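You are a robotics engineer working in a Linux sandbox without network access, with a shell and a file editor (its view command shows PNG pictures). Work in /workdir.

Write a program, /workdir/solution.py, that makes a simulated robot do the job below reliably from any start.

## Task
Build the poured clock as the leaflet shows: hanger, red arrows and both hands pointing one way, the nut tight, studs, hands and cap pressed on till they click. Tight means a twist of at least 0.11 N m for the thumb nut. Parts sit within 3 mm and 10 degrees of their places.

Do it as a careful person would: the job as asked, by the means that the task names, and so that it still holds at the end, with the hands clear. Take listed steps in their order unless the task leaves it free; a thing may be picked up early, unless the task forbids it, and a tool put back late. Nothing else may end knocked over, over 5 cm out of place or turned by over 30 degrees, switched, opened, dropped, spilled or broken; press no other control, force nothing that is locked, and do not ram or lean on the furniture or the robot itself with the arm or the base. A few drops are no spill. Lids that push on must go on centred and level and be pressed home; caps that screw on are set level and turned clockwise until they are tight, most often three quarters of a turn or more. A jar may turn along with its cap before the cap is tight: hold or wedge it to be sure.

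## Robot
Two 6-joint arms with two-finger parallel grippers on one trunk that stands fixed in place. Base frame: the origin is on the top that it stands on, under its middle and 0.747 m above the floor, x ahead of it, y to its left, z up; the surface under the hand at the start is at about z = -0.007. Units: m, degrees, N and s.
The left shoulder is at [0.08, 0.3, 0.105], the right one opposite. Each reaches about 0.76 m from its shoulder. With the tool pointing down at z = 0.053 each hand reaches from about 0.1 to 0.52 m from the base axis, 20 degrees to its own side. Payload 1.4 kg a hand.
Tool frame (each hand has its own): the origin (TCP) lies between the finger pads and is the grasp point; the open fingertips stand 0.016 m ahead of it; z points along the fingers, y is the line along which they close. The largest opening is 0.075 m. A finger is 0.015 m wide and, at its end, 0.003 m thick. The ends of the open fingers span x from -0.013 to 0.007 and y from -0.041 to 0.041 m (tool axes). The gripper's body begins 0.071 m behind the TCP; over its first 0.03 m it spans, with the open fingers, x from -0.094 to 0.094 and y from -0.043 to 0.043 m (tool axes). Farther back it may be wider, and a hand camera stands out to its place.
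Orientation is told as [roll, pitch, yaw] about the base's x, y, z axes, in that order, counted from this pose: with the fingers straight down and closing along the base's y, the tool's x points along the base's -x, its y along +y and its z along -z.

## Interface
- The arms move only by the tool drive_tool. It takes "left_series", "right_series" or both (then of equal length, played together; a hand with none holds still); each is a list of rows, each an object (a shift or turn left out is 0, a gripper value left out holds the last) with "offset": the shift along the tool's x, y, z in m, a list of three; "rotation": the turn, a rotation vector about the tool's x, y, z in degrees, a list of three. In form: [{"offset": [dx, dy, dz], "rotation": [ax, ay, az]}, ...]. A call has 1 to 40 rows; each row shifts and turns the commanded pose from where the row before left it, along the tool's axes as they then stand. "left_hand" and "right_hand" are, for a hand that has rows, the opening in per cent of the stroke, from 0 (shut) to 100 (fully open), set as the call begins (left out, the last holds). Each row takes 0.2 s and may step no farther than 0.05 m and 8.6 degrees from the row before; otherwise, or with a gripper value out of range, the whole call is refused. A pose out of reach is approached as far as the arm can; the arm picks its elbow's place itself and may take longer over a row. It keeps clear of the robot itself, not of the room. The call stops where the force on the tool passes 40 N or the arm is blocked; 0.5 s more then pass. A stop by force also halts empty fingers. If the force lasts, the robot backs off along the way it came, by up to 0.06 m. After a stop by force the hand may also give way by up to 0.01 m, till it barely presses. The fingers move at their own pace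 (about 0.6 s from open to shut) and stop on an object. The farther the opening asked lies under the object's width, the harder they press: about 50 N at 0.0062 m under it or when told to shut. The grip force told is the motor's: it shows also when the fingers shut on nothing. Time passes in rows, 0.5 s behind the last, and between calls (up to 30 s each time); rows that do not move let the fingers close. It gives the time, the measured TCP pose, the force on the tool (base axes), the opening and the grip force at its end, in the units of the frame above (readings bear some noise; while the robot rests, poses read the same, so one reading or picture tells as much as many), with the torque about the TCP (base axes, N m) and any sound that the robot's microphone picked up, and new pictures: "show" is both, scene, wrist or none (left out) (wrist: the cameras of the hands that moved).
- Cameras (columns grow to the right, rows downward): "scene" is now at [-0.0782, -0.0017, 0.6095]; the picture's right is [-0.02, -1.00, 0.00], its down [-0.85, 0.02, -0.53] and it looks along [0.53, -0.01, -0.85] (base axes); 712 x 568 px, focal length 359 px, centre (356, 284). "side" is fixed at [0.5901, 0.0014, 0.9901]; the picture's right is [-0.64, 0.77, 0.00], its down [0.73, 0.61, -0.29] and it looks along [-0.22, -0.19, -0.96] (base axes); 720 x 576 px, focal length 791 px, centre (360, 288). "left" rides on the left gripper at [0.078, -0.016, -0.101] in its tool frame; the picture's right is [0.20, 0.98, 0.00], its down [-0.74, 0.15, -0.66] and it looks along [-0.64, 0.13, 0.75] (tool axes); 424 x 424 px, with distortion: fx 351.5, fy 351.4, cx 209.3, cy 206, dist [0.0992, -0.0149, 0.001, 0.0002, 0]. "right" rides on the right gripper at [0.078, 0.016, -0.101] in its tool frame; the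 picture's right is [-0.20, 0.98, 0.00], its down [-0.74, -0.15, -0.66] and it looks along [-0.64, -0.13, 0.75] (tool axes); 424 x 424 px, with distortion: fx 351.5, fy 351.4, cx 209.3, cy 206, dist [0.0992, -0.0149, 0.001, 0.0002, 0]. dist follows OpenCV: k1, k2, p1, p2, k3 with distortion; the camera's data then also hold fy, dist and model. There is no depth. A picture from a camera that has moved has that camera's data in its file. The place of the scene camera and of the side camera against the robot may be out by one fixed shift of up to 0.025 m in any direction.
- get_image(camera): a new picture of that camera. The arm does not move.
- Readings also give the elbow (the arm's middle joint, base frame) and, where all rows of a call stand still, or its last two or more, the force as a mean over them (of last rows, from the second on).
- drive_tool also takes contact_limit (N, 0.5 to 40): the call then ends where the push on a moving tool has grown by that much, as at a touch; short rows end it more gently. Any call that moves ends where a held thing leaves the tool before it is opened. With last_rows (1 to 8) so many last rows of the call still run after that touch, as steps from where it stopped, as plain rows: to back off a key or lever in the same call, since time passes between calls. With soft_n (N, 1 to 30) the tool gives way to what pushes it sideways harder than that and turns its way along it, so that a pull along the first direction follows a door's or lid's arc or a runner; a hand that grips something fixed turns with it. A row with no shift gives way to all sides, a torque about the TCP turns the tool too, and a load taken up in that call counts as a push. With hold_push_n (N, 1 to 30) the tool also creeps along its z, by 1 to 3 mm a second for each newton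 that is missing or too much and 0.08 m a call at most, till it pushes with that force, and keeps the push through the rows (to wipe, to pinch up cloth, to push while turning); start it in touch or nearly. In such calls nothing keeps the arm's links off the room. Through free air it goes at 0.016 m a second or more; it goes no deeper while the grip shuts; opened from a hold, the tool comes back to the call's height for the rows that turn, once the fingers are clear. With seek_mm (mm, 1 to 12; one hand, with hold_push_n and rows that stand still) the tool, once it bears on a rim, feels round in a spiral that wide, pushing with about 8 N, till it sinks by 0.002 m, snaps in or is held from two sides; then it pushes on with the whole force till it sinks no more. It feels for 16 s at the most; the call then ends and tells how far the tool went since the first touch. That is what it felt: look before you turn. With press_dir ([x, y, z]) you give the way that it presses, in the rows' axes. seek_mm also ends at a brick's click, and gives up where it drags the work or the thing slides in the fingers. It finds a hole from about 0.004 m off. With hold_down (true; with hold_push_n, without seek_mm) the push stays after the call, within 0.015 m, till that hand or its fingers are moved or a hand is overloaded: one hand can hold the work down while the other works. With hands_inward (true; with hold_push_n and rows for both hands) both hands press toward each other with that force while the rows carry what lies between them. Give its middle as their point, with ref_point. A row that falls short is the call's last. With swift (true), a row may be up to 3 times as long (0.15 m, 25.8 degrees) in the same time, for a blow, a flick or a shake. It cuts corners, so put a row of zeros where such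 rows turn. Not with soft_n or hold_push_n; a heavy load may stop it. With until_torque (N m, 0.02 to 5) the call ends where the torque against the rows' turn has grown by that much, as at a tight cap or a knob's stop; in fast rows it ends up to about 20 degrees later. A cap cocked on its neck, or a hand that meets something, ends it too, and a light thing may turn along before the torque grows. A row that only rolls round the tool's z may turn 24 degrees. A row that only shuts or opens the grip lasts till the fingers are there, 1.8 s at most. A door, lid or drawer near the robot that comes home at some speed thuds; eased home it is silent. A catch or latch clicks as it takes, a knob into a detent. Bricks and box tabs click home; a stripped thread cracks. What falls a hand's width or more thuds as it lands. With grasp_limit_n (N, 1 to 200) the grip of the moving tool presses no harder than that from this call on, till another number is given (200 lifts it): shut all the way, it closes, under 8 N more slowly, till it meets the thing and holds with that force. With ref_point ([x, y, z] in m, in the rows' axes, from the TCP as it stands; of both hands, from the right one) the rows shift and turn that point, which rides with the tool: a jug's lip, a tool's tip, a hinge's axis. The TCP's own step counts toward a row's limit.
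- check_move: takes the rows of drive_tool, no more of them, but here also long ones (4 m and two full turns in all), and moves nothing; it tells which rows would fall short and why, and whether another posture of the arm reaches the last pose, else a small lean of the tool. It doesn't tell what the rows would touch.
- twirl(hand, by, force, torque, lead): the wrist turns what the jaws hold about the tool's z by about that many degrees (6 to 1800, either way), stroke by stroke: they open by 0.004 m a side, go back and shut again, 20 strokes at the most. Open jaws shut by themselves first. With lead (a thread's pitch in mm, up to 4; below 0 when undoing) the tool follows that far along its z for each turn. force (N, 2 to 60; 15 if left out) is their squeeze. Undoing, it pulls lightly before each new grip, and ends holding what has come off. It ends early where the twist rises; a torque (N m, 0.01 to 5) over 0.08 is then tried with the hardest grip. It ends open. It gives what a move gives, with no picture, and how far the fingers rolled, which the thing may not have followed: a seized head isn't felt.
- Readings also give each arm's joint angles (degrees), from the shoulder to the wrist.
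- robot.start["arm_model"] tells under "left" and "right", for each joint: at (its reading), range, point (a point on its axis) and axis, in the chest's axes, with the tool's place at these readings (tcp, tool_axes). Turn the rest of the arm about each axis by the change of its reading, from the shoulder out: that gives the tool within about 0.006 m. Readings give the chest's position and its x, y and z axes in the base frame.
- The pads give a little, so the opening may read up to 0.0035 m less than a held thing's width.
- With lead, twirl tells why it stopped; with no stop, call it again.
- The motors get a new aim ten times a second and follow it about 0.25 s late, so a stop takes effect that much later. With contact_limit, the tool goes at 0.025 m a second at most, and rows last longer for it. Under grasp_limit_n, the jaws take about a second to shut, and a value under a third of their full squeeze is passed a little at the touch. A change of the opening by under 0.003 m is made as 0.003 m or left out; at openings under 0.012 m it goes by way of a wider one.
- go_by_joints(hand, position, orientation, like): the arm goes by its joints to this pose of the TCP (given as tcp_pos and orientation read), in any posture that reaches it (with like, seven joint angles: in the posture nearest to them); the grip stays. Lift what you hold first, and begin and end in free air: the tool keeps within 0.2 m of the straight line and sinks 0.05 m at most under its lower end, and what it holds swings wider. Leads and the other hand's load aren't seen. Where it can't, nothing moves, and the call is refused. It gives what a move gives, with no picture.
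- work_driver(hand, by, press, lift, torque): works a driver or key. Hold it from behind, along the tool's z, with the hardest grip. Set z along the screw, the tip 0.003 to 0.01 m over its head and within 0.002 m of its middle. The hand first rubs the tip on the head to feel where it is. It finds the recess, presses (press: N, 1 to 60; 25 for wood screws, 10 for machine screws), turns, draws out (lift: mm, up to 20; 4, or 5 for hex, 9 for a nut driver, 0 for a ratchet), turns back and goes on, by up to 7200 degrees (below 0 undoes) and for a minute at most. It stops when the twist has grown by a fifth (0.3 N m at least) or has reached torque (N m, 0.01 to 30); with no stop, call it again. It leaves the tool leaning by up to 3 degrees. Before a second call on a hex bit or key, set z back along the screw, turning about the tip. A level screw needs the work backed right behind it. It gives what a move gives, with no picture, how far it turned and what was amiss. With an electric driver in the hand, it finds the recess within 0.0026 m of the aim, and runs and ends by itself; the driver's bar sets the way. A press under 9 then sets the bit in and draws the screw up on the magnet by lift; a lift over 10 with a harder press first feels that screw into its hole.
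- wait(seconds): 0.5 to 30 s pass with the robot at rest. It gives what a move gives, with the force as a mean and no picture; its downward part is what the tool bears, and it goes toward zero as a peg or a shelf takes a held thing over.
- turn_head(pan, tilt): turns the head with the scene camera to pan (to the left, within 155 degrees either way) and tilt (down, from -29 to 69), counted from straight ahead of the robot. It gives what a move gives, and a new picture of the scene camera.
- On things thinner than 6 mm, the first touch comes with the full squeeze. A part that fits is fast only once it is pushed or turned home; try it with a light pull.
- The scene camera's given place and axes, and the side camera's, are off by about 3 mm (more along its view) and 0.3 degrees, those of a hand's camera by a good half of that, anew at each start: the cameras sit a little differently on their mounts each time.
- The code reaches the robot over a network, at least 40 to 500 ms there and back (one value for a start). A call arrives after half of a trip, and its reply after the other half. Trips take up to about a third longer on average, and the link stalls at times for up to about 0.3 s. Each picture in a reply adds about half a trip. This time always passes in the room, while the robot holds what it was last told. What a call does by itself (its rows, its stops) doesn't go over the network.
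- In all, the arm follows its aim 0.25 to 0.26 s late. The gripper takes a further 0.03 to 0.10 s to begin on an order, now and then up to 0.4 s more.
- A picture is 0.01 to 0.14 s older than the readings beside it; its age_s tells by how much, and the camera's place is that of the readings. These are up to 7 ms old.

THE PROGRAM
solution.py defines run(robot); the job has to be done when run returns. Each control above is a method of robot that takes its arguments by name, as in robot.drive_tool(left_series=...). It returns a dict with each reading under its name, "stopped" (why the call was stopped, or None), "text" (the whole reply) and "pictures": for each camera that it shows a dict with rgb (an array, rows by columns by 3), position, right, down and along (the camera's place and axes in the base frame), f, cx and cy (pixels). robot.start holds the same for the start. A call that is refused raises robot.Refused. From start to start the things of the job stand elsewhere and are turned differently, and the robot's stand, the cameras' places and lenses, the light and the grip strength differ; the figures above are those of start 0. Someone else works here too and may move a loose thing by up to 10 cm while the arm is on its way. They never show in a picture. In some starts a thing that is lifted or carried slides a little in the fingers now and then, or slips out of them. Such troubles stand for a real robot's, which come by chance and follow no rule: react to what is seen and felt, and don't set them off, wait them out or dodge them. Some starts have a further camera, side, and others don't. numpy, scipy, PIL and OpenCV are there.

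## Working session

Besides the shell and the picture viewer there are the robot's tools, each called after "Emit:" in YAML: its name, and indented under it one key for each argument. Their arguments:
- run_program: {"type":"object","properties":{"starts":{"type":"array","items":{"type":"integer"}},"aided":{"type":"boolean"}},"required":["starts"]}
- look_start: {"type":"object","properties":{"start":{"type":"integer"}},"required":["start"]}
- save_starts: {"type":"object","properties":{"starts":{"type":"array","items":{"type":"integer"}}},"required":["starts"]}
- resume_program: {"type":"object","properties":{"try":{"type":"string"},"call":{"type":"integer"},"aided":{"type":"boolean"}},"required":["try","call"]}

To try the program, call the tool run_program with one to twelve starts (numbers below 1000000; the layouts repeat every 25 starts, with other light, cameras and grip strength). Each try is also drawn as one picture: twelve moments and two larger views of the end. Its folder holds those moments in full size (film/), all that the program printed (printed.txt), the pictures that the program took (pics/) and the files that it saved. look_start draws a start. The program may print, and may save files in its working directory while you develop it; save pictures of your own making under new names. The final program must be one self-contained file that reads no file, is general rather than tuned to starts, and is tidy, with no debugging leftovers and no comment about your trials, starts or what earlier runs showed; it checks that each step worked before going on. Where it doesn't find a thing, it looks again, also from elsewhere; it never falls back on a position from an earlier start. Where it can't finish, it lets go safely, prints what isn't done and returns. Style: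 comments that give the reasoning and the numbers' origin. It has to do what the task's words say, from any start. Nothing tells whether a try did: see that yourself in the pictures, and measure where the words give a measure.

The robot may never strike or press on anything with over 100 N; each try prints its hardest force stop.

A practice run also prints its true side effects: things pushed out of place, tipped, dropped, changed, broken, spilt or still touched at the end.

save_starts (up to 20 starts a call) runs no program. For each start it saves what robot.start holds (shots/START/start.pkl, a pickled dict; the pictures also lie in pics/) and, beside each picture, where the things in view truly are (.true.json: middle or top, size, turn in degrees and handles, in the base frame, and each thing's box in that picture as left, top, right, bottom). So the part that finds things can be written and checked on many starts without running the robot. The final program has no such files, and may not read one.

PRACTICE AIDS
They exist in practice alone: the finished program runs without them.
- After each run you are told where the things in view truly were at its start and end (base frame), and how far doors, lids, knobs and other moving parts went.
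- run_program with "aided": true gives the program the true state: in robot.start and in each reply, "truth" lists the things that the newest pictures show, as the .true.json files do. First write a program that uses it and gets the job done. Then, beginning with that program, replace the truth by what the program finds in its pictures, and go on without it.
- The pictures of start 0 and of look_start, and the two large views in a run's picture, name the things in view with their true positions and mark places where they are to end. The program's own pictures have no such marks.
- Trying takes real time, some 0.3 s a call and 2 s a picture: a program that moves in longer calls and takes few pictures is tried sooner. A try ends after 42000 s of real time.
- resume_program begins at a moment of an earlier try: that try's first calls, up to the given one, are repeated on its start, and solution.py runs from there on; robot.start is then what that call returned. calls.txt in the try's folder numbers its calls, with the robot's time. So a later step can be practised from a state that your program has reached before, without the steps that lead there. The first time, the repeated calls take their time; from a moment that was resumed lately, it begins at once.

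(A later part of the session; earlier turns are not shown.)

Emit:
run_program:
  starts: [30,31,33,35,37,43,46,47,48,49,50,51]
  aided: true

```text
start 30: the program ran to its end; ended at 1050 s after 715 calls; force stops 0; side effects: none; picture: runs/078_start30/film.png
truly, at the start (base frame, m): clock holder middle [0.343, 0.05, 0.009], turned 71.0 degrees; clock movement middle [0.141, 0.056, 0.021], turned -71.0 degrees; steel hanger middle [0.37, -0.14, 0.011], turned -80.0 degrees; rubber washer middle [0.233, -0.164, 0.012], turned -170.0 degrees; poured dial middle [0.355, 0.321, 0.03], turned -172.0 degrees; steel washer middle [0.242, -0.213, 0.012], turned -170.0 degrees; thumb nut middle [0.251, -0.263, 0.015], turned -170.0 degrees; hour stud middle [0.333, -0.221, 0.007], turned -79.0 degrees; hour stud middle [0.119, 0.138, 0.0], turned 83.0 degrees; hour stud middle [0.114, -0.037, 0.0], turned -140.0 degrees; hour stud middle [0.132, -0.107, 0.0], turned -28.0 degrees; hour hand middle [0.399, -0.201, 0.014], turned 100.0 degrees; minute hand middle [0.394, -0.252, 0.014], turned 100.0 degrees; red cap middle [0.061, -0.057, -0.001], turned 136.0 degrees; parts board middle [0.328, -0.208, 0.005], turned -80.0 degrees; leaflet middle [0.602, 0.031, 0.125], turned -92.0 degrees
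truly, at the end (base frame, m): clock holder middle [0.343, 0.05, 0.009], turned 71.0 degrees; clock movement middle [0.354, 0.046, 0.033], turned 71.0 degrees; steel hanger middle [0.331, 0.053, 0.022], turned 72.0 degrees; rubber washer middle [0.354, 0.045, 0.024], turned -157.0 degrees; poured dial middle [0.354, 0.046, 0.028], turned 73.0 degrees; steel washer middle [0.354, 0.046, 0.032], turned -140.0 degrees; thumb nut middle [0.354, 0.046, 0.036], turned -131.0 degrees; hour stud middle [0.411, 0.028, 0.033], turned 168.0 degrees; hour stud middle [0.297, 0.064, 0.033], turned 95.0 degrees; hour stud middle [0.372, 0.103, 0.033], turned -88.0 degrees; hour stud middle [0.336, -0.011, 0.033], turned -47.0 degrees; hour hand middle [0.339, 0.051, 0.047], turned 72.0 degrees; minute hand middle [0.325, 0.055, 0.053], turned 72.0 degrees; red cap middle [0.354, 0.046, 0.063], turned 107.0 degrees; wooden puck middle [0.354, 0.32, 0.01], turned 148.0 degrees; parts board middle [0.328, -0.208, 0.005], turned -80.0 degrees
The clock is built.

start 31: the program ran to its end; ended at 1074 s after 672 calls; force stops 0; side effects: none; picture: runs/078_start31/film.png
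truly, at the start (base frame, m): clock holder middle [0.374, -0.222, 0.013], turned -104.0 degrees; clock movement middle [0.147, -0.108, 0.025], turned -165.0 degrees; steel hanger middle [0.361, -0.406, 0.015], turned -86.0 degrees; rubber washer middle [0.222, -0.416, 0.016], turned -176.0 degrees; poured dial middle [0.411, 0.094, 0.034], turned -151.0 degrees; steel washer middle [0.226, -0.465, 0.015], turned -176.0 degrees; thumb nut middle [0.229, -0.515, 0.018], turned -176.0 degrees; hour stud middle [0.476, -0.092, 0.003], turned 31.0 degrees; hour stud middle [0.501, -0.398, 0.003], turned -65.0 degrees; hour stud middle [0.153, -0.184, 0.003], turned 38.0 degrees; hour stud middle [0.262, -0.468, 0.011], turned 173.0 degrees; hour hand middle [0.383, -0.469, 0.017], turned 94.0 degrees; minute hand middle [0.373, -0.52, 0.017], turned 94.0 degrees; red cap middle [0.415, -0.076, 0.002], turned -137.0 degrees; parts board middle [0.311, -0.469, 0.009], turned -86.0 degrees; wooden puck middle [0.411, 0.094, 0.014], turned 169.0 degrees
truly, at the end (base frame, m): clock holder middle [0.374, -0.222, 0.013], turned -104.0 degrees; clock movement middle [0.362, -0.219, 0.037], turned -104.0 degrees; steel hanger middle [0.386, -0.226, 0.026], turned -106.0 degrees; rubber washer middle [0.363, -0.219, 0.028], turned -129.0 degrees; poured dial middle [0.363, -0.219, 0.032], turned -107.0 degrees; steel washer middle [0.363, -0.219, 0.035], turned -120.0 degrees; thumb nut middle [0.362, -0.219, 0.04], turned -121.0 degrees; hour stud middle [0.345, -0.276, 0.036], turned -6.0 degrees; hour stud middle [0.38, -0.162, 0.037], turned -42.0 degrees; hour stud middle [0.305, -0.201, 0.036], turned 22.0 degrees; hour stud middle [0.42, -0.237, 0.037], turned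 -174.0 degrees; hour hand middle [0.378, -0.223, 0.05], turned -104.0 degrees; minute hand middle [0.391, -0.227, 0.057], turned -104.0 degrees; red cap middle [0.362, -0.219, 0.066], turned -150.0 degrees; parts board middle [0.311, -0.469, 0.009], turned -86.0 degrees; wooden puck middle [0.411, 0.094, 0.014], turned 169.0 degrees
the movement is not seen where it should be
the cap went down beside its place
The clock is built.

start 33: the program ran to its end; ended at 1148 s after 601 calls; force stops 0; side effects: none; picture: runs/078_start33/film.png
truly, at the start (base frame, m): clock holder middle [0.405, 0.092, 0.011], turned 176.0 degrees; clock movement middle [0.23, 0.154, 0.023], turned 48.0 degrees; steel hanger middle [0.484, -0.106, 0.013], turned -91.0 degrees; rubber washer middle [0.345, -0.104, 0.014], turned 179.0 degrees; poured dial middle [0.446, 0.36, 0.032], turned -112.0 degrees; steel washer middle [0.344, -0.154, 0.013], turned 179.0 degrees; thumb nut middle [0.343, -0.204, 0.016], turned 179.0 degrees; hour stud middle [0.388, -0.297, 0.001], turned 80.0 degrees; hour stud middle [0.255, -0.199, 0.001], turned -146.0 degrees; hour stud middle [0.391, -0.264, 0.001], turned 133.0 degrees; hour stud middle [0.17, 0.034, 0.001], turned 35.0 degrees; hour hand middle [0.501, -0.172, 0.015], turned 89.0 degrees; minute hand middle [0.486, -0.222, 0.015], turned 89.0 degrees; red cap middle [0.416, -0.039, 0.0], turned -144.0 degrees; parts board middle [0.429, -0.166, 0.007], turned -91.0 degrees; leaflet middle [0.677, 0.015, 0.127], turned -88.0 degrees
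truly, at the end (base frame, m): clock holder middle [0.405, 0.092, 0.011], turned 176.0 degrees; clock movement middle [0.406, 0.104, 0.035], turned 176.0 degrees; steel hanger middle [0.405, 0.081, 0.024], turned -179.0 degrees; rubber washer middle [0.405, 0.104, 0.026], turned -150.0 degrees; poured dial middle [0.405, 0.105, 0.03], turned 176.0 degrees; steel washer middle [0.405, 0.105, 0.033], turned -159.0 degrees; thumb nut middle [0.406, 0.104, 0.038], turned -156.0 degrees; hour stud middle [0.409, 0.165, 0.034], turned 135.0 degrees; hour stud middle [0.401, 0.045, 0.035], turned -122.0 degrees; hour stud middle [0.465, 0.101, 0.034], turned 119.0 degrees; hour stud middle [0.345, 0.109, 0.034], turned 69.0 degrees; hour hand middle [0.404, 0.088, 0.048], turned 176.0 degrees; minute hand middle [0.404, 0.074, 0.055], turned 176.0 degrees; red cap middle [0.406, 0.104, 0.064], turned -138.0 degrees; wooden puck middle [0.446, 0.359, 0.012], turned -152.0 degrees; parts board middle [0.429, -0.166, 0.007], turned -91.0 degrees
The clock is built.

start 35: the program ran to its end; ended at 971 s after 700 calls; force stops 0; side effects: none; picture: runs/078_start35/film.png
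truly, at the start (base frame, m): clock holder middle [0.389, 0.05, 0.012], turned 110.0 degrees; clock movement middle [0.268, 0.36, 0.024], turned -34.0 degrees; steel hanger middle [0.426, -0.151, 0.014], turned -92.0 degrees; rubber washer middle [0.287, -0.145, 0.015], turned 178.0 degrees; poured dial middle [0.429, 0.308, 0.033], turned -166.0 degrees; steel washer middle [0.285, -0.195, 0.014], turned 178.0 degrees; thumb nut middle [0.283, -0.245, 0.017], turned 178.0 degrees; hour stud middle [0.232, 0.001, 0.002], turned 13.0 degrees; hour stud middle [0.197, -0.217, 0.002], turned 71.0 degrees; hour stud middle [0.171, -0.117, 0.002], turned -118.0 degrees; hour hand middle [0.441, -0.217, 0.016], turned 88.0 degrees; minute hand middle [0.425, -0.266, 0.016], turned 88.0 degrees; wooden puck middle [0.429, 0.308, 0.013], turned 154.0 degrees; parts board middle [0.37, -0.209, 0.008], turned -92.0 degrees; leaflet middle [0.643, 0.11, 0.128], turned -93.0 degrees
truly, at the end (base frame, m): clock holder middle [0.389, 0.05, 0.012], turned 110.0 degrees; clock movement middle [0.401, 0.054, 0.036], turned 110.0 degrees; steel hanger middle [0.378, 0.046, 0.025], turned 111.0 degrees; rubber washer middle [0.401, 0.054, 0.027], turned -174.0 degrees; poured dial middle [0.4, 0.054, 0.031], turned 110.0 degrees; steel washer middle [0.4, 0.054, 0.034], turned -165.0 degrees; thumb nut middle [0.401, 0.054, 0.039], turned -159.0 degrees; hour stud middle [0.38, 0.11, 0.036], turned 44.0 degrees; hour stud middle [0.457, 0.074, 0.036], turned 121.0 degrees; hour stud middle [0.344, 0.034, 0.036], turned -78.0 degrees; hour stud middle [0.42, -0.003, 0.036], turned 8.0 degrees; hour hand middle [0.385, 0.048, 0.049], turned 110.0 degrees; minute hand middle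 [0.372, 0.043, 0.056], turned 110.0 degrees; red cap middle [0.401, 0.054, 0.065], turned -176.0 degrees; parts board middle [0.37, -0.209, 0.008], turned -92.0 degrees; wooden puck middle [0.429, 0.308, 0.013], turned 154.0 degrees
the movement is not seen where it should be
The clock is built.

start 37: the program ran to its end; ended at 1112 s after 711 calls; force stops 0; side effects: none; picture: runs/078_start37/film.png
truly, at the start (base frame, m): clock holder middle [0.392, 0.01, 0.014], turned 80.0 degrees; clock movement middle [0.306, 0.207, 0.026], turned 134.0 degrees; steel hanger middle [0.38, -0.167, 0.016], turned -87.0 degrees; rubber washer middle [0.241, -0.173, 0.017], turned -177.0 degrees; poured dial middle [0.478, 0.298, 0.035], turned -124.0 degrees; steel washer middle [0.244, -0.223, 0.017], turned -177.0 degrees; thumb nut middle [0.246, -0.273, 0.02], turned -177.0 degrees; hour stud middle [0.351, -0.196, 0.012], turned -175.0 degrees; hour stud middle [0.243, -0.317, 0.013], turned 98.0 degrees; hour stud middle [0.49, -0.165, 0.005], turned -145.0 degrees; hour stud middle [0.159, -0.157, 0.005], turned 54.0 degrees; hour hand middle [0.401, -0.231, 0.019], turned 93.0 degrees; minute hand middle [0.389, -0.281, 0.019], turned 93.0 degrees; red cap middle [0.179, 0.087, 0.004], turned 135.0 degrees; wooden puck middle [0.478, 0.298, 0.015], turned -164.0 degrees; parts board middle [0.329, -0.229, 0.01], turned -87.0 degrees
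truly, at the end (base frame, m): clock holder middle [0.392, 0.01, 0.014], turned 80.0 degrees; clock movement middle [0.403, 0.007, 0.038], turned 80.0 degrees; steel hanger middle [0.38, 0.012, 0.027], turned 78.0 degrees; rubber washer middle [0.403, 0.008, 0.029], turned -174.0 degrees; poured dial middle [0.403, 0.008, 0.033], turned 77.0 degrees; steel washer middle [0.403, 0.007, 0.037], turned -154.0 degrees; thumb nut middle [0.403, 0.007, 0.041], turned -120.0 degrees; hour stud middle [0.417, 0.066, 0.038], turned -67.0 degrees; hour stud middle [0.344, 0.021, 0.038], turned 176.0 degrees; hour stud middle [0.461, -0.006, 0.038], turned -168.0 degrees; hour stud middle [0.389, -0.051, 0.038], turned 52.0 degrees; hour hand middle [0.387, 0.01, 0.052], turned 81.0 degrees; minute hand middle [0.374, 0.013, 0.058], turned 79.0 degrees; red cap middle [0.403, 0.007, 0.068], turned 55.0 degrees; parts board middle [0.329, -0.229, 0.01], turned -87.0 degrees; wooden puck middle [0.477, 0.298, 0.015], turned -164.0 degrees
The clock is built.

start 43: the program ran to its end; ended at 1155 s after 820 calls; force stops 0; side effects: none; picture: runs/078_start43/film.png
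truly, at the start (base frame, m): clock holder middle [0.444, 0.102, 0.014], turned 10.0 degrees; clock movement middle [0.164, 0.283, 0.026], turned -80.0 degrees; steel hanger middle [0.451, -0.132, 0.016], turned -106.0 degrees; rubber washer middle [0.318, -0.093, 0.017], turned 164.0 degrees; poured dial middle [0.391, 0.348, 0.035], turned -146.0 degrees; steel washer middle [0.304, -0.141, 0.016], turned 164.0 degrees; thumb nut middle [0.29, -0.189, 0.02], turned 164.0 degrees; hour stud middle [0.188, 0.141, 0.004], turned 160.0 degrees; hour stud middle [0.174, 0.021, 0.004], turned 164.0 degrees; hour stud middle [0.335, 0.043, 0.004], turned 47.0 degrees; hour stud middle [0.281, 0.045, 0.004], turned 83.0 degrees; hour hand middle [0.45, -0.199, 0.019], turned 74.0 degrees; minute hand middle [0.423, -0.243, 0.019], turned 74.0 degrees; red cap middle [0.313, 0.091, 0.004], turned -152.0 degrees; wooden puck middle [0.391, 0.348, 0.015], turned 174.0 degrees; parts board middle [0.383, -0.174, 0.01], turned -106.0 degrees
truly, at the end (base frame, m): clock holder middle [0.444, 0.102, 0.014], turned 10.0 degrees; clock movement middle [0.446, 0.089, 0.038], turned 10.0 degrees; steel hanger middle [0.444, 0.113, 0.027], turned 5.0 degrees; rubber washer middle [0.446, 0.089, 0.029], turned -177.0 degrees; poured dial middle [0.445, 0.089, 0.033], turned 6.0 degrees; steel washer middle [0.445, 0.09, 0.036], turned -178.0 degrees; thumb nut middle [0.446, 0.089, 0.041], turned -170.0 degrees; hour stud middle [0.505, 0.096, 0.038], turned 176.0 degrees; hour stud middle [0.452, 0.03, 0.038], turned -160.0 degrees; hour stud middle [0.385, 0.082, 0.038], turned 62.0 degrees; hour stud middle [0.438, 0.149, 0.038], turned 110.0 degrees; hour hand middle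 [0.443, 0.105, 0.052], turned 8.0 degrees; minute hand middle [0.441, 0.119, 0.058], turned 10.0 degrees; red cap middle [0.446, 0.089, 0.068], turned 107.0 degrees; wooden puck middle [0.391, 0.347, 0.015], turned 174.0 degrees; parts board middle [0.383, -0.174, 0.01], turned -106.0 degrees
a pose is out of the right arm's reach
a pose is out of the right arm's reach
a pose is out of the right arm's reach
The clock is built.

start 46: the program ran to its end; ended at 1002 s after 692 calls; force stops 0; side effects: none; picture: runs/078_start46/film.png
truly, at the start (base frame, m): clock holder middle [0.257, 0.145, 0.014], turned 117.0 degrees; clock movement middle [0.182, -0.139, 0.026], turned 59.0 degrees; steel hanger middle [0.42, -0.109, 0.016], turned -90.0 degrees; rubber washer middle [0.281, -0.11, 0.017], turned -180.0 degrees; poured dial middle [0.361, 0.333, 0.035], turned -172.0 degrees; steel washer middle [0.281, -0.16, 0.016], turned -180.0 degrees; thumb nut middle [0.281, -0.21, 0.019], turned -180.0 degrees; hour stud middle [0.236, -0.202, 0.004], turned 93.0 degrees; hour stud middle [0.498, -0.173, 0.004], turned -31.0 degrees; hour stud middle [0.373, -0.27, 0.004], turned 60.0 degrees; hour stud middle [0.409, 0.029, 0.004], turned -52.0 degrees; hour hand middle [0.438, -0.174, 0.019], turned 90.0 degrees; minute hand middle [0.424, -0.224, 0.019], turned 90.0 degrees; red cap middle [0.298, 0.007, 0.003], turned 162.0 degrees; parts board middle [0.366, -0.17, 0.01], turned -90.0 degrees; leaflet middle [0.629, 0.007, 0.13], turned -89.0 degrees
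truly, at the end (base frame, m): clock holder middle [0.257, 0.145, 0.014], turned 117.0 degrees; clock movement middle [0.269, 0.15, 0.038], turned 117.0 degrees; steel hanger middle [0.246, 0.14, 0.027], turned 115.0 degrees; rubber washer middle [0.268, 0.151, 0.029], turned -160.0 degrees; poured dial middle [0.268, 0.15, 0.033], turned 113.0 degrees; steel washer middle [0.268, 0.15, 0.036], turned -141.0 degrees; thumb nut middle [0.269, 0.15, 0.041], turned -144.0 degrees; hour stud middle [0.213, 0.127, 0.038], turned 147.0 degrees; hour stud middle [0.291, 0.095, 0.038], turned 32.0 degrees; hour stud middle [0.245, 0.205, 0.038], turned -137.0 degrees; hour stud middle [0.323, 0.173, 0.038], turned -39.0 degrees; hour hand middle [0.254, 0.143, 0.051], turned 117.0 degrees; minute hand middle [0.242, 0.137, 0.058], turned 117.0 degrees; red cap middle [0.269, 0.15, 0.067], turned -162.0 degrees; wooden puck middle [0.361, 0.332, 0.015], turned 148.0 degrees; parts board middle [0.366, -0.17, 0.01], turned -90.0 degrees
The clock is built.

start 47: the program ran to its end; ended at 1208 s after 801 calls; force stops 0; side effects: pic tall purple was pushed out of place; pic low yellow was pushed out of place; picture: runs/078_start47/film.png
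truly, at the start (base frame, m): clock holder middle [0.422, -0.221, 0.015], turned -53.0 degrees; clock movement middle [0.252, -0.262, 0.027], turned 32.0 degrees; steel hanger middle [0.454, -0.423, 0.018], turned -28.0 degrees; rubber washer middle [0.389, -0.546, 0.018], turned -118.0 degrees; poured dial middle [0.209, -0.079, 0.036], turned -71.0 degrees; steel washer middle [0.434, -0.57, 0.018], turned -118.0 degrees; thumb nut middle [0.478, -0.593, 0.021], turned -118.0 degrees; hour stud middle [0.322, -0.347, 0.006], turned 0.0 degrees; hour stud middle [0.571, -0.541, 0.006], turned 49.0 degrees; hour stud middle [0.638, -0.579, 0.006], turned 174.0 degrees; hour stud middle [0.36, -0.484, 0.006], turned -15.0 degrees; hour hand middle [0.52, -0.438, 0.02], turned 152.0 degrees; minute hand middle [0.558, -0.474, 0.02], turned 152.0 degrees; red cap middle [0.249, -0.145, 0.005], turned -142.0 degrees; parts board middle [0.482, -0.499, 0.011], turned -28.0 degrees
truly, at the end (base frame, m): clock holder middle [0.422, -0.221, 0.015], turned -53.0 degrees; clock movement middle [0.411, -0.229, 0.039], turned -52.0 degrees; steel hanger middle [0.43, -0.214, 0.028], turned -51.0 degrees; rubber washer middle [0.412, -0.228, 0.031], turned -77.0 degrees; poured dial middle [0.412, -0.228, 0.034], turned -54.0 degrees; steel washer middle [0.412, -0.228, 0.038], turned -77.0 degrees; thumb nut middle [0.411, -0.229, 0.043], turned -76.0 degrees; hour stud middle [0.363, -0.263, 0.039], turned 16.0 degrees; hour stud middle [0.447, -0.277, 0.039], turned 65.0 degrees; hour stud middle [0.46, -0.193, 0.039], turned -149.0 degrees; hour stud middle [0.376, -0.18, 0.039], turned -88.0 degrees; hour hand middle [0.424, -0.219, 0.053], turned -52.0 degrees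; minute hand middle [0.435, -0.21, 0.06], turned -52.0 degrees; red cap middle [0.411, -0.229, 0.069], turned -175.0 degrees; wooden puck middle [0.209, -0.079, 0.016], turned -111.0 degrees
the left arm fell short: joint 4 at its end (1 is at the shoulder)
the stud is not seen where it should be
The clock is built.

start 48: the program ran to its end; ended at 1150 s after 746 calls; force stops 0; side effects: none; picture: runs/078_start48/film.png
truly, at the start (base frame, m): clock holder middle [0.204, 0.092, 0.007], turned 126.0 degrees; clock movement middle [0.215, -0.202, 0.02], turned -38.0 degrees; steel hanger middle [0.391, -0.296, 0.01], turned -92.0 degrees; rubber washer middle [0.252, -0.292, 0.011], turned 178.0 degrees; poured dial middle [0.408, 0.194, 0.029], turned -153.0 degrees; steel washer middle [0.251, -0.342, 0.01], turned 178.0 degrees; thumb nut middle [0.249, -0.392, 0.013], turned 178.0 degrees; hour stud middle [0.168, -0.283, -0.002], turned 148.0 degrees; hour stud middle [0.462, -0.376, -0.002], turned 91.0 degrees; hour hand middle [0.407, -0.362, 0.012], turned 88.0 degrees; minute hand middle [0.391, -0.411, 0.012], turned 88.0 degrees; red cap middle [0.302, -0.209, -0.003], turned 98.0 degrees; parts board middle [0.335, -0.354, 0.004], turned -92.0 degrees; leaflet middle [0.627, -0.086, 0.124], turned -92.0 degrees
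truly, at the end (base frame, m): clock holder middle [0.204, 0.092, 0.007], turned 126.0 degrees; clock movement middle [0.215, 0.099, 0.032], turned 126.0 degrees; steel hanger middle [0.195, 0.086, 0.021], turned 125.0 degrees; rubber washer middle [0.215, 0.099, 0.023], turned -108.0 degrees; poured dial middle [0.215, 0.099, 0.027], turned 125.0 degrees; steel washer middle [0.215, 0.1, 0.03], turned -96.0 degrees; thumb nut middle [0.215, 0.099, 0.035], turned -103.0 degrees; hour stud middle [0.166, 0.065, 0.031], turned 175.0 degrees; hour stud middle [0.264, 0.134, 0.031], turned 166.0 degrees; hour stud middle [0.249, 0.051, 0.031], turned 132.0 degrees; hour stud middle [0.18, 0.148, 0.031], turned -69.0 degrees; hour hand middle [0.202, 0.09, 0.045], turned 125.0 degrees; minute hand middle [0.191, 0.082, 0.052], turned 125.0 degrees; red cap middle [0.215, 0.099, 0.061], turned 34.0 degrees; parts board middle [0.335, -0.354, 0.004], turned -92.0 degrees; wooden puck middle [0.408, 0.194, 0.009], turned 167.0 degrees
The clock is built.

start 49: the program ran to its end; ended at 969 s after 656 calls; force stops 0; side effects: none; picture: runs/078_start49/film.png
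truly, at the start (base frame, m): clock holder middle [0.33, 0.068, 0.009], turned -89.0 degrees; clock movement middle [0.178, 0.04, 0.021], turned -99.0 degrees; steel hanger middle [0.302, -0.122, 0.011], turned -97.0 degrees; rubber washer middle [0.164, -0.105, 0.012], turned 173.0 degrees; poured dial middle [0.354, 0.282, 0.03], turned -139.0 degrees; steel washer middle [0.158, -0.155, 0.012], turned 173.0 degrees; thumb nut middle [0.152, -0.205, 0.015], turned 173.0 degrees; hour stud middle [0.463, 0.079, 0.0], turned -76.0 degrees; hour stud middle [0.445, -0.015, 0.0], turned -25.0 degrees; hour stud middle [0.089, 0.036, 0.0], turned -79.0 degrees; hour hand middle [0.312, -0.188, 0.014], turned 83.0 degrees; minute hand middle [0.292, -0.236, 0.014], turned 83.0 degrees; red cap middle [0.209, 0.26, -0.001], turned -178.0 degrees; wooden puck middle [0.354, 0.282, 0.01], turned -179.0 degrees; parts board middle [0.241, -0.175, 0.005], turned -97.0 degrees; leaflet middle [0.6, 0.053, 0.125], turned -88.0 degrees
truly, at the end (base frame, m): clock holder middle [0.33, 0.068, 0.009], turned -89.0 degrees; clock movement middle [0.317, 0.067, 0.033], turned -88.0 degrees; steel hanger middle [0.34, 0.066, 0.022], turned -92.0 degrees; rubber washer middle [0.316, 0.067, 0.024], turned -156.0 degrees; poured dial middle [0.316, 0.067, 0.028], turned -91.0 degrees; steel washer middle [0.316, 0.067, 0.032], turned -158.0 degrees; thumb nut middle [0.317, 0.067, 0.036], turned -40.0 degrees; hour stud middle [0.256, 0.068, 0.033], turned -65.0 degrees; hour stud middle [0.376, 0.066, 0.033], turned -76.0 degrees; hour stud middle [0.316, 0.007, 0.033], turned -15.0 degrees; hour stud middle [0.317, 0.127, 0.033], turned -39.0 degrees; hour hand middle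 [0.333, 0.067, 0.047], turned -89.0 degrees; minute hand middle [0.347, 0.068, 0.053], turned -88.0 degrees; red cap middle [0.317, 0.067, 0.063], turned 125.0 degrees; wooden puck middle [0.354, 0.281, 0.01], turned -179.0 degrees; parts board middle [0.241, -0.175, 0.005], turned -97.0 degrees
the movement is not seen where it should be
The clock is built.

start 50: the program ran to its end; ended at 1001 s after 624 calls; force stops 0; side effects: none; picture: runs/078_start50/film.png
truly, at the start (base frame, m): clock holder middle [0.371, 0.011, 0.01], turned -53.0 degrees; clock movement middle [0.315, -0.196, 0.022], turned -53.0 degrees; steel hanger middle [0.57, -0.124, 0.012], turned -48.0 degrees; rubber washer middle [0.467, -0.217, 0.013], turned -138.0 degrees; poured dial middle [0.213, -0.055, 0.031], turned -116.0 degrees; steel washer middle [0.5, -0.254, 0.012], turned -138.0 degrees; thumb nut middle [0.534, -0.291, 0.016], turned -138.0 degrees; hour stud middle [0.638, -0.319, 0.0], turned 139.0 degrees; hour stud middle [0.446, -0.341, 0.0], turned 168.0 degrees; hour stud middle [0.555, -0.325, 0.008], turned 13.0 degrees; hour stud middle [0.401, -0.176, 0.0], turned 38.0 degrees; hour hand middle [0.627, -0.16, 0.015], turned 132.0 degrees; minute hand middle [0.65, -0.207, 0.015], turned 132.0 degrees; red cap middle [0.269, -0.144, 0.0], turned -133.0 degrees; parts board middle [0.57, -0.205, 0.006], turned -48.0 degrees; wooden puck middle [0.213, -0.055, 0.011], turned -156.0 degrees
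truly, at the end (base frame, m): clock holder middle [0.371, 0.011, 0.01], turned -53.0 degrees; clock movement middle [0.362, 0.003, 0.034], turned -54.0 degrees; steel hanger middle [0.379, 0.019, 0.023], turned -51.0 degrees; rubber washer middle [0.362, 0.003, 0.025], turned -107.0 degrees; poured dial middle [0.362, 0.003, 0.029], turned -50.0 degrees; steel washer middle [0.362, 0.003, 0.032], turned -93.0 degrees; thumb nut middle [0.362, 0.003, 0.037], turned -103.0 degrees; hour stud middle [0.4, -0.043, 0.034], turned 178.0 degrees; hour stud middle [0.316, -0.035, 0.034], turned -132.0 degrees; hour stud middle [0.408, 0.042, 0.034], turned 52.0 degrees; hour stud middle [0.323, 0.049, 0.034], turned 68.0 degrees; hour hand middle [0.375, 0.013, 0.048], turned -54.0 degrees; minute hand middle [0.386, 0.021, 0.054], turned -54.0 degrees; red cap middle [0.362, 0.003, 0.064], turned 123.0 degrees; wooden puck middle [0.213, -0.054, 0.011], turned -156.0 degrees
The clock is built.

start 51: the program ran to its end; ended at 1121 s after 828 calls; force stops 0; side effects: none; picture: runs/078_start51/film.png
truly, at the start (base frame, m): clock holder middle [0.33, 0.126, 0.008], turned -28.0 degrees; clock movement middle [0.136, 0.09, 0.02], turned 42.0 degrees; steel hanger middle [0.27, -0.088, 0.01], turned -80.0 degrees; rubber washer middle [0.133, -0.111, 0.011], turned -170.0 degrees; poured dial middle [0.252, 0.389, 0.029], turned -116.0 degrees; steel washer middle [0.142, -0.161, 0.01], turned -170.0 degrees; thumb nut middle [0.15, -0.21, 0.013], turned -170.0 degrees; hour stud middle [0.448, -0.043, -0.002], turned 27.0 degrees; hour stud middle [0.345, -0.11, -0.003], turned -81.0 degrees; hour stud middle [0.153, 0.012, -0.002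], turned -6.0 degrees; hour stud middle [0.233, -0.287, -0.002], turned -136.0 degrees; hour hand middle [0.299, -0.149, 0.013], turned 100.0 degrees; minute hand middle [0.293, -0.201, 0.013], turned 100.0 degrees; red cap middle [0.135, 0.195, -0.003], turned 170.0 degrees; wooden puck middle [0.252, 0.389, 0.009], turned -156.0 degrees; leaflet middle [0.568, 0.141, 0.124], turned -84.0 degrees
truly, at the end (base frame, m): clock holder middle [0.33, 0.126, 0.008], turned -28.0 degrees; clock movement middle [0.324, 0.114, 0.032], turned -28.0 degrees; steel hanger middle [0.334, 0.136, 0.021], turned -25.0 degrees; rubber washer middle [0.324, 0.114, 0.023], turned -160.0 degrees; poured dial middle [0.324, 0.114, 0.027], turned -27.0 degrees; steel washer middle [0.324, 0.114, 0.03], turned -90.0 degrees; thumb nut middle [0.324, 0.114, 0.035], turned -21.0 degrees; hour stud middle [0.271, 0.142, 0.032], turned 58.0 degrees; hour stud middle [0.377, 0.086, 0.032], turned -46.0 degrees; hour stud middle [0.352, 0.167, 0.032], turned 46.0 degrees; hour stud middle [0.296, 0.061, 0.032], turned -125.0 degrees; hour hand middle [0.332, 0.128, 0.045], turned -28.0 degrees; minute hand middle [0.338, 0.141, 0.052], turned -29.0 degrees; red cap middle [0.324, 0.114, 0.061], turned 162.0 degrees; wooden puck middle [0.252, 0.389, 0.009], turned -156.0 degrees; parts board middle [0.227, -0.156, 0.004], turned -80.0 degrees
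The clock is built.
```

View /workdir/runs/078_start47/film.png

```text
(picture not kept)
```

```bash
cd /workdir/runs/078_start47; grep -n "^==\|TROUBLE\|^plan" log.txt | cut -c1-160 | head -70; grep -B12 -A8 "fell short" log.txt | cut -c1-220; ls; cat printed.txt | tail
```

```text
123:== surveyed call 150 real 203s cpu 20s
139:TROUBLE the left arm fell short: joint 4 at its end (1 is at the shoulder)
140:== trouble call 165 real 209s cpu 21s
151:plan movement right lean 4 way 0 tip 0 cost 0.7 pick 0.3 1 stations
170:== held movement call 196 real 231s cpu 23s
190:== put movement call 209 real 252s cpu 24s
191:plan hanger right lean 8 way 0 tip 0 cost 1.8 pick 0.3 1 stations
204:== held hanger call 218 real 266s cpu 26s
226:== put hanger call 233 real 293s cpu 27s
227:plan rubber washer right lean 12 way 35 tip 0 cost 1.5 pick 0.4 1 stations
240:== held rubber washer call 242 real 303s cpu 28s
280:== put rubber washer call 267 real 353s cpu 30s
282:plan dial left lean 90 way 35 tip 4 cost 4.1 pick 1.8 1 stations
316:== held dial call 297 real 384s cpu 34s
364:== put dial call 332 real 486s cpu 39s
368:plan steel washer right lean 16 way 35 tip 0 cost 1.6 pick 0.5 1 stations
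390:== held steel washer call 350 real 505s cpu 40s
418:== put steel washer call 369 real 536s cpu 42s
419:plan thumb nut right lean 24 way 35 tip 0 cost 1.8 pick 0.6 1 stations
438:== held thumb nut call 382 real 549s cpu 44s
457:== put thumb nut call 395 real 570s cpu 45s
623:plan stud right lean 4 way 35 tip 0 cost 0.6 pick 0.3 4 stations
639:== held stud call 521 real 1204s cpu 52s
660:== put stud call 536 real 1240s cpu 54s
661:plan stud right lean 150 way 12 tip 0 cost 14.3 pick 1.1 21 stations
664:TROUBLE the stud is not seen where it should be
665:== trouble call 538 real 1247s cpu 56s
675:plan stud right lean 135 way 2 tip 0 cost 14.3 pick 1.1 21 stations
688:== held stud call 555 real 1273s cpu 61s
708:== put stud call 571 real 1293s cpu 63s
712:plan stud right lean 51 way 18 tip 0 cost 5.5 pick 1.0 3 stations
725:== held stud call 588 real 1309s cpu 65s
747:== put stud call 605 real 1353s cpu 66s
748:plan stud right lean 28 way 34 tip 0 cost 2.6 pick 1.5 2 stations
764:== held stud call 616 real 1366s cpu 68s
790:== put stud call 634 real 1420s cpu 70s
804:plan stud right lean 42 way 34 tip 0 cost 6.8 pick 3.3 1 stations
820:== held stud call 664 real 1462s cpu 73s
847:== put stud call 683 real 1523s cpu 75s
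848:plan hour hand right lean 24 way 12 tip 0 cost 2.4 pick 0.6 1 stations
864:== held hour hand call 694 real 1537s cpu 76s
888:== put hour hand call 711 real 1580s cpu 78s
889:plan minute hand right lean 36 way 14 tip 0 cost 4.0 pick 0.7 1 stations
902:== held minute hand call 720 real 1592s cpu 79s
929:== put minute hand call 738 real 1640s cpu 81s
949:plan cap right lean 4 way 4 tip 0 cost 1.5 pick 0.3 1 stations
962:== held cap call 780 real 1698s cpu 87s
981:== put cap call 793 real 1725s cpu 89s
   check left hand would fall short: row 3, 4, 5, 6, 7, 14, 15, 16, 17, 18, 19, 20, 21, 22, 23, 24,
   check left hand would fall short: row 3, 4, 5, 6, 7, 15, 17, 18, 19, 20, 21, 22, 23, 24, 25, 26,
   check left hand would fall short: row 3, 4, 5, 6, 7, 14, 15, 16, 17, 18, 19, 20, 21, 22, 23, 24,
   check left hand would fall short: row 3, 4, 5, 6, 16, 17, 18, 19, 20, 21, 22, 23, 24, 25, 26, 27
   check left hand would fall short: row 3, 4, 5, 6, 7, 11, 12, 13, 14, 15, 16, 17, 18, 19, 20, 21,
   check left hand would fall short: row 3, 4, 5, 6, 7, 14, 16, 17, 18, 19, 20, 21, 22, 23, 24, 25,
   check left hand would fall short: row 3, 4, 5, 6, 7, 15, 16, 17, 18, 19, 20, 21, 22, 23, 24, 25,
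   check left hand would fall short: row 3, 4, 5, 6, 7, 8, 10, 11, 12, 13, 14, 15, 16, 17, 18, 19, 
   check left hand would fall short: row 3, 4, 5, 6, 7, 9, 10, 11, 12, 13, 14, 15, 16, 17, 18, 19, 
  c163 l 16r at [216.  480.6 417.7] lag [  52.4 -180.4  -35.3] F [0. 1. 4.] op 74.8   {'left hand out of reach, approached as far as the arm can': 'row 4 (row 4: joint 4 at its end (1 is at the shoulder); short by 0.007 
  c164 l 13r at [240.1 430.1 419.1] lag [  29.1 -129.7  -36. ] F [-1.  1. -1.] op 74.8   {'left hand out of reach, approached as far as the arm can': 'row 5 (row 5: joint 4 at its end (1 is at the shoulder); short by 0.0
  c165 l 9r at [253.1 368.5 422.3] lag [ 17.2 -68.2 -38.6] F [-1.  0.  1.] op 74.8   {'left hand out of reach, approached as far as the arm can': 'row 6 (row 6: joint 4 at its end (1 is at the shoulder); short by 0.007 m
TROUBLE the left arm fell short: joint 4 at its end (1 is at the shoulder)
== trouble call 165 real 209s cpu 21s
  c166 l 3r at [254.4 365.8 421.9] lag [ 18.6 -23.5 -35.9] F [-2.  0. -1.] op 74.8 {'left_hand': 100.0}  
   check left hand would fall short: row 5, 6, 7 (row 5: joint 4 at its end (1 is at the shoulder);
  c168 l 6r at [254.  366.8 422.7] lag [14.6 12.8 38.1] F [ 1. -0.  0.] op 74.8   {'left hand out of reach, approached as far as the arm can': 'row 1 (row 1: joint 4 at its end (1 is at the shoulder); short by 0.023 m an
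  c169 l 6r at [253.8 368.1 423.6] lag [14.7 11.4 37.2] F [ 1. -1. -1.] op 74.8   {'left hand out of reach, approached as far as the arm can': 'row 1 (row 1: joint 4 at its end (1 is at the shoulder); short by 0.023 m an
  c170 l 6r at [254.5 369.3 424.2] lag [14.  10.4 36.6] F [ 0. -1. -2.] op 74.8   {'left hand out of reach, approached as far as the arm can': 'row 1 (row 1: joint 4 at its end (1 is at the shoulder); short by 0.023 m an
  c172 l 4r at [256.2 323.9 427.7] lag [ 15.6 -24.1 -42.2] F [-0.  2. -2.] op 74.8   
  c174 r 10r at [ 365.8 -220.9  148.4] lag [ 1.4  0.7 -3.2] F [-1. -1.  1.] op 75.0 {'right_hand': 100.0}  
calls.txt
ck
film
film.png
log.txt
moves.pkl
ov
pics
printed.txt
solution.py
the left arm fell short: joint 4 at its end (1 is at the shoulder)
the stud is not seen where it should be
The clock is built.
```

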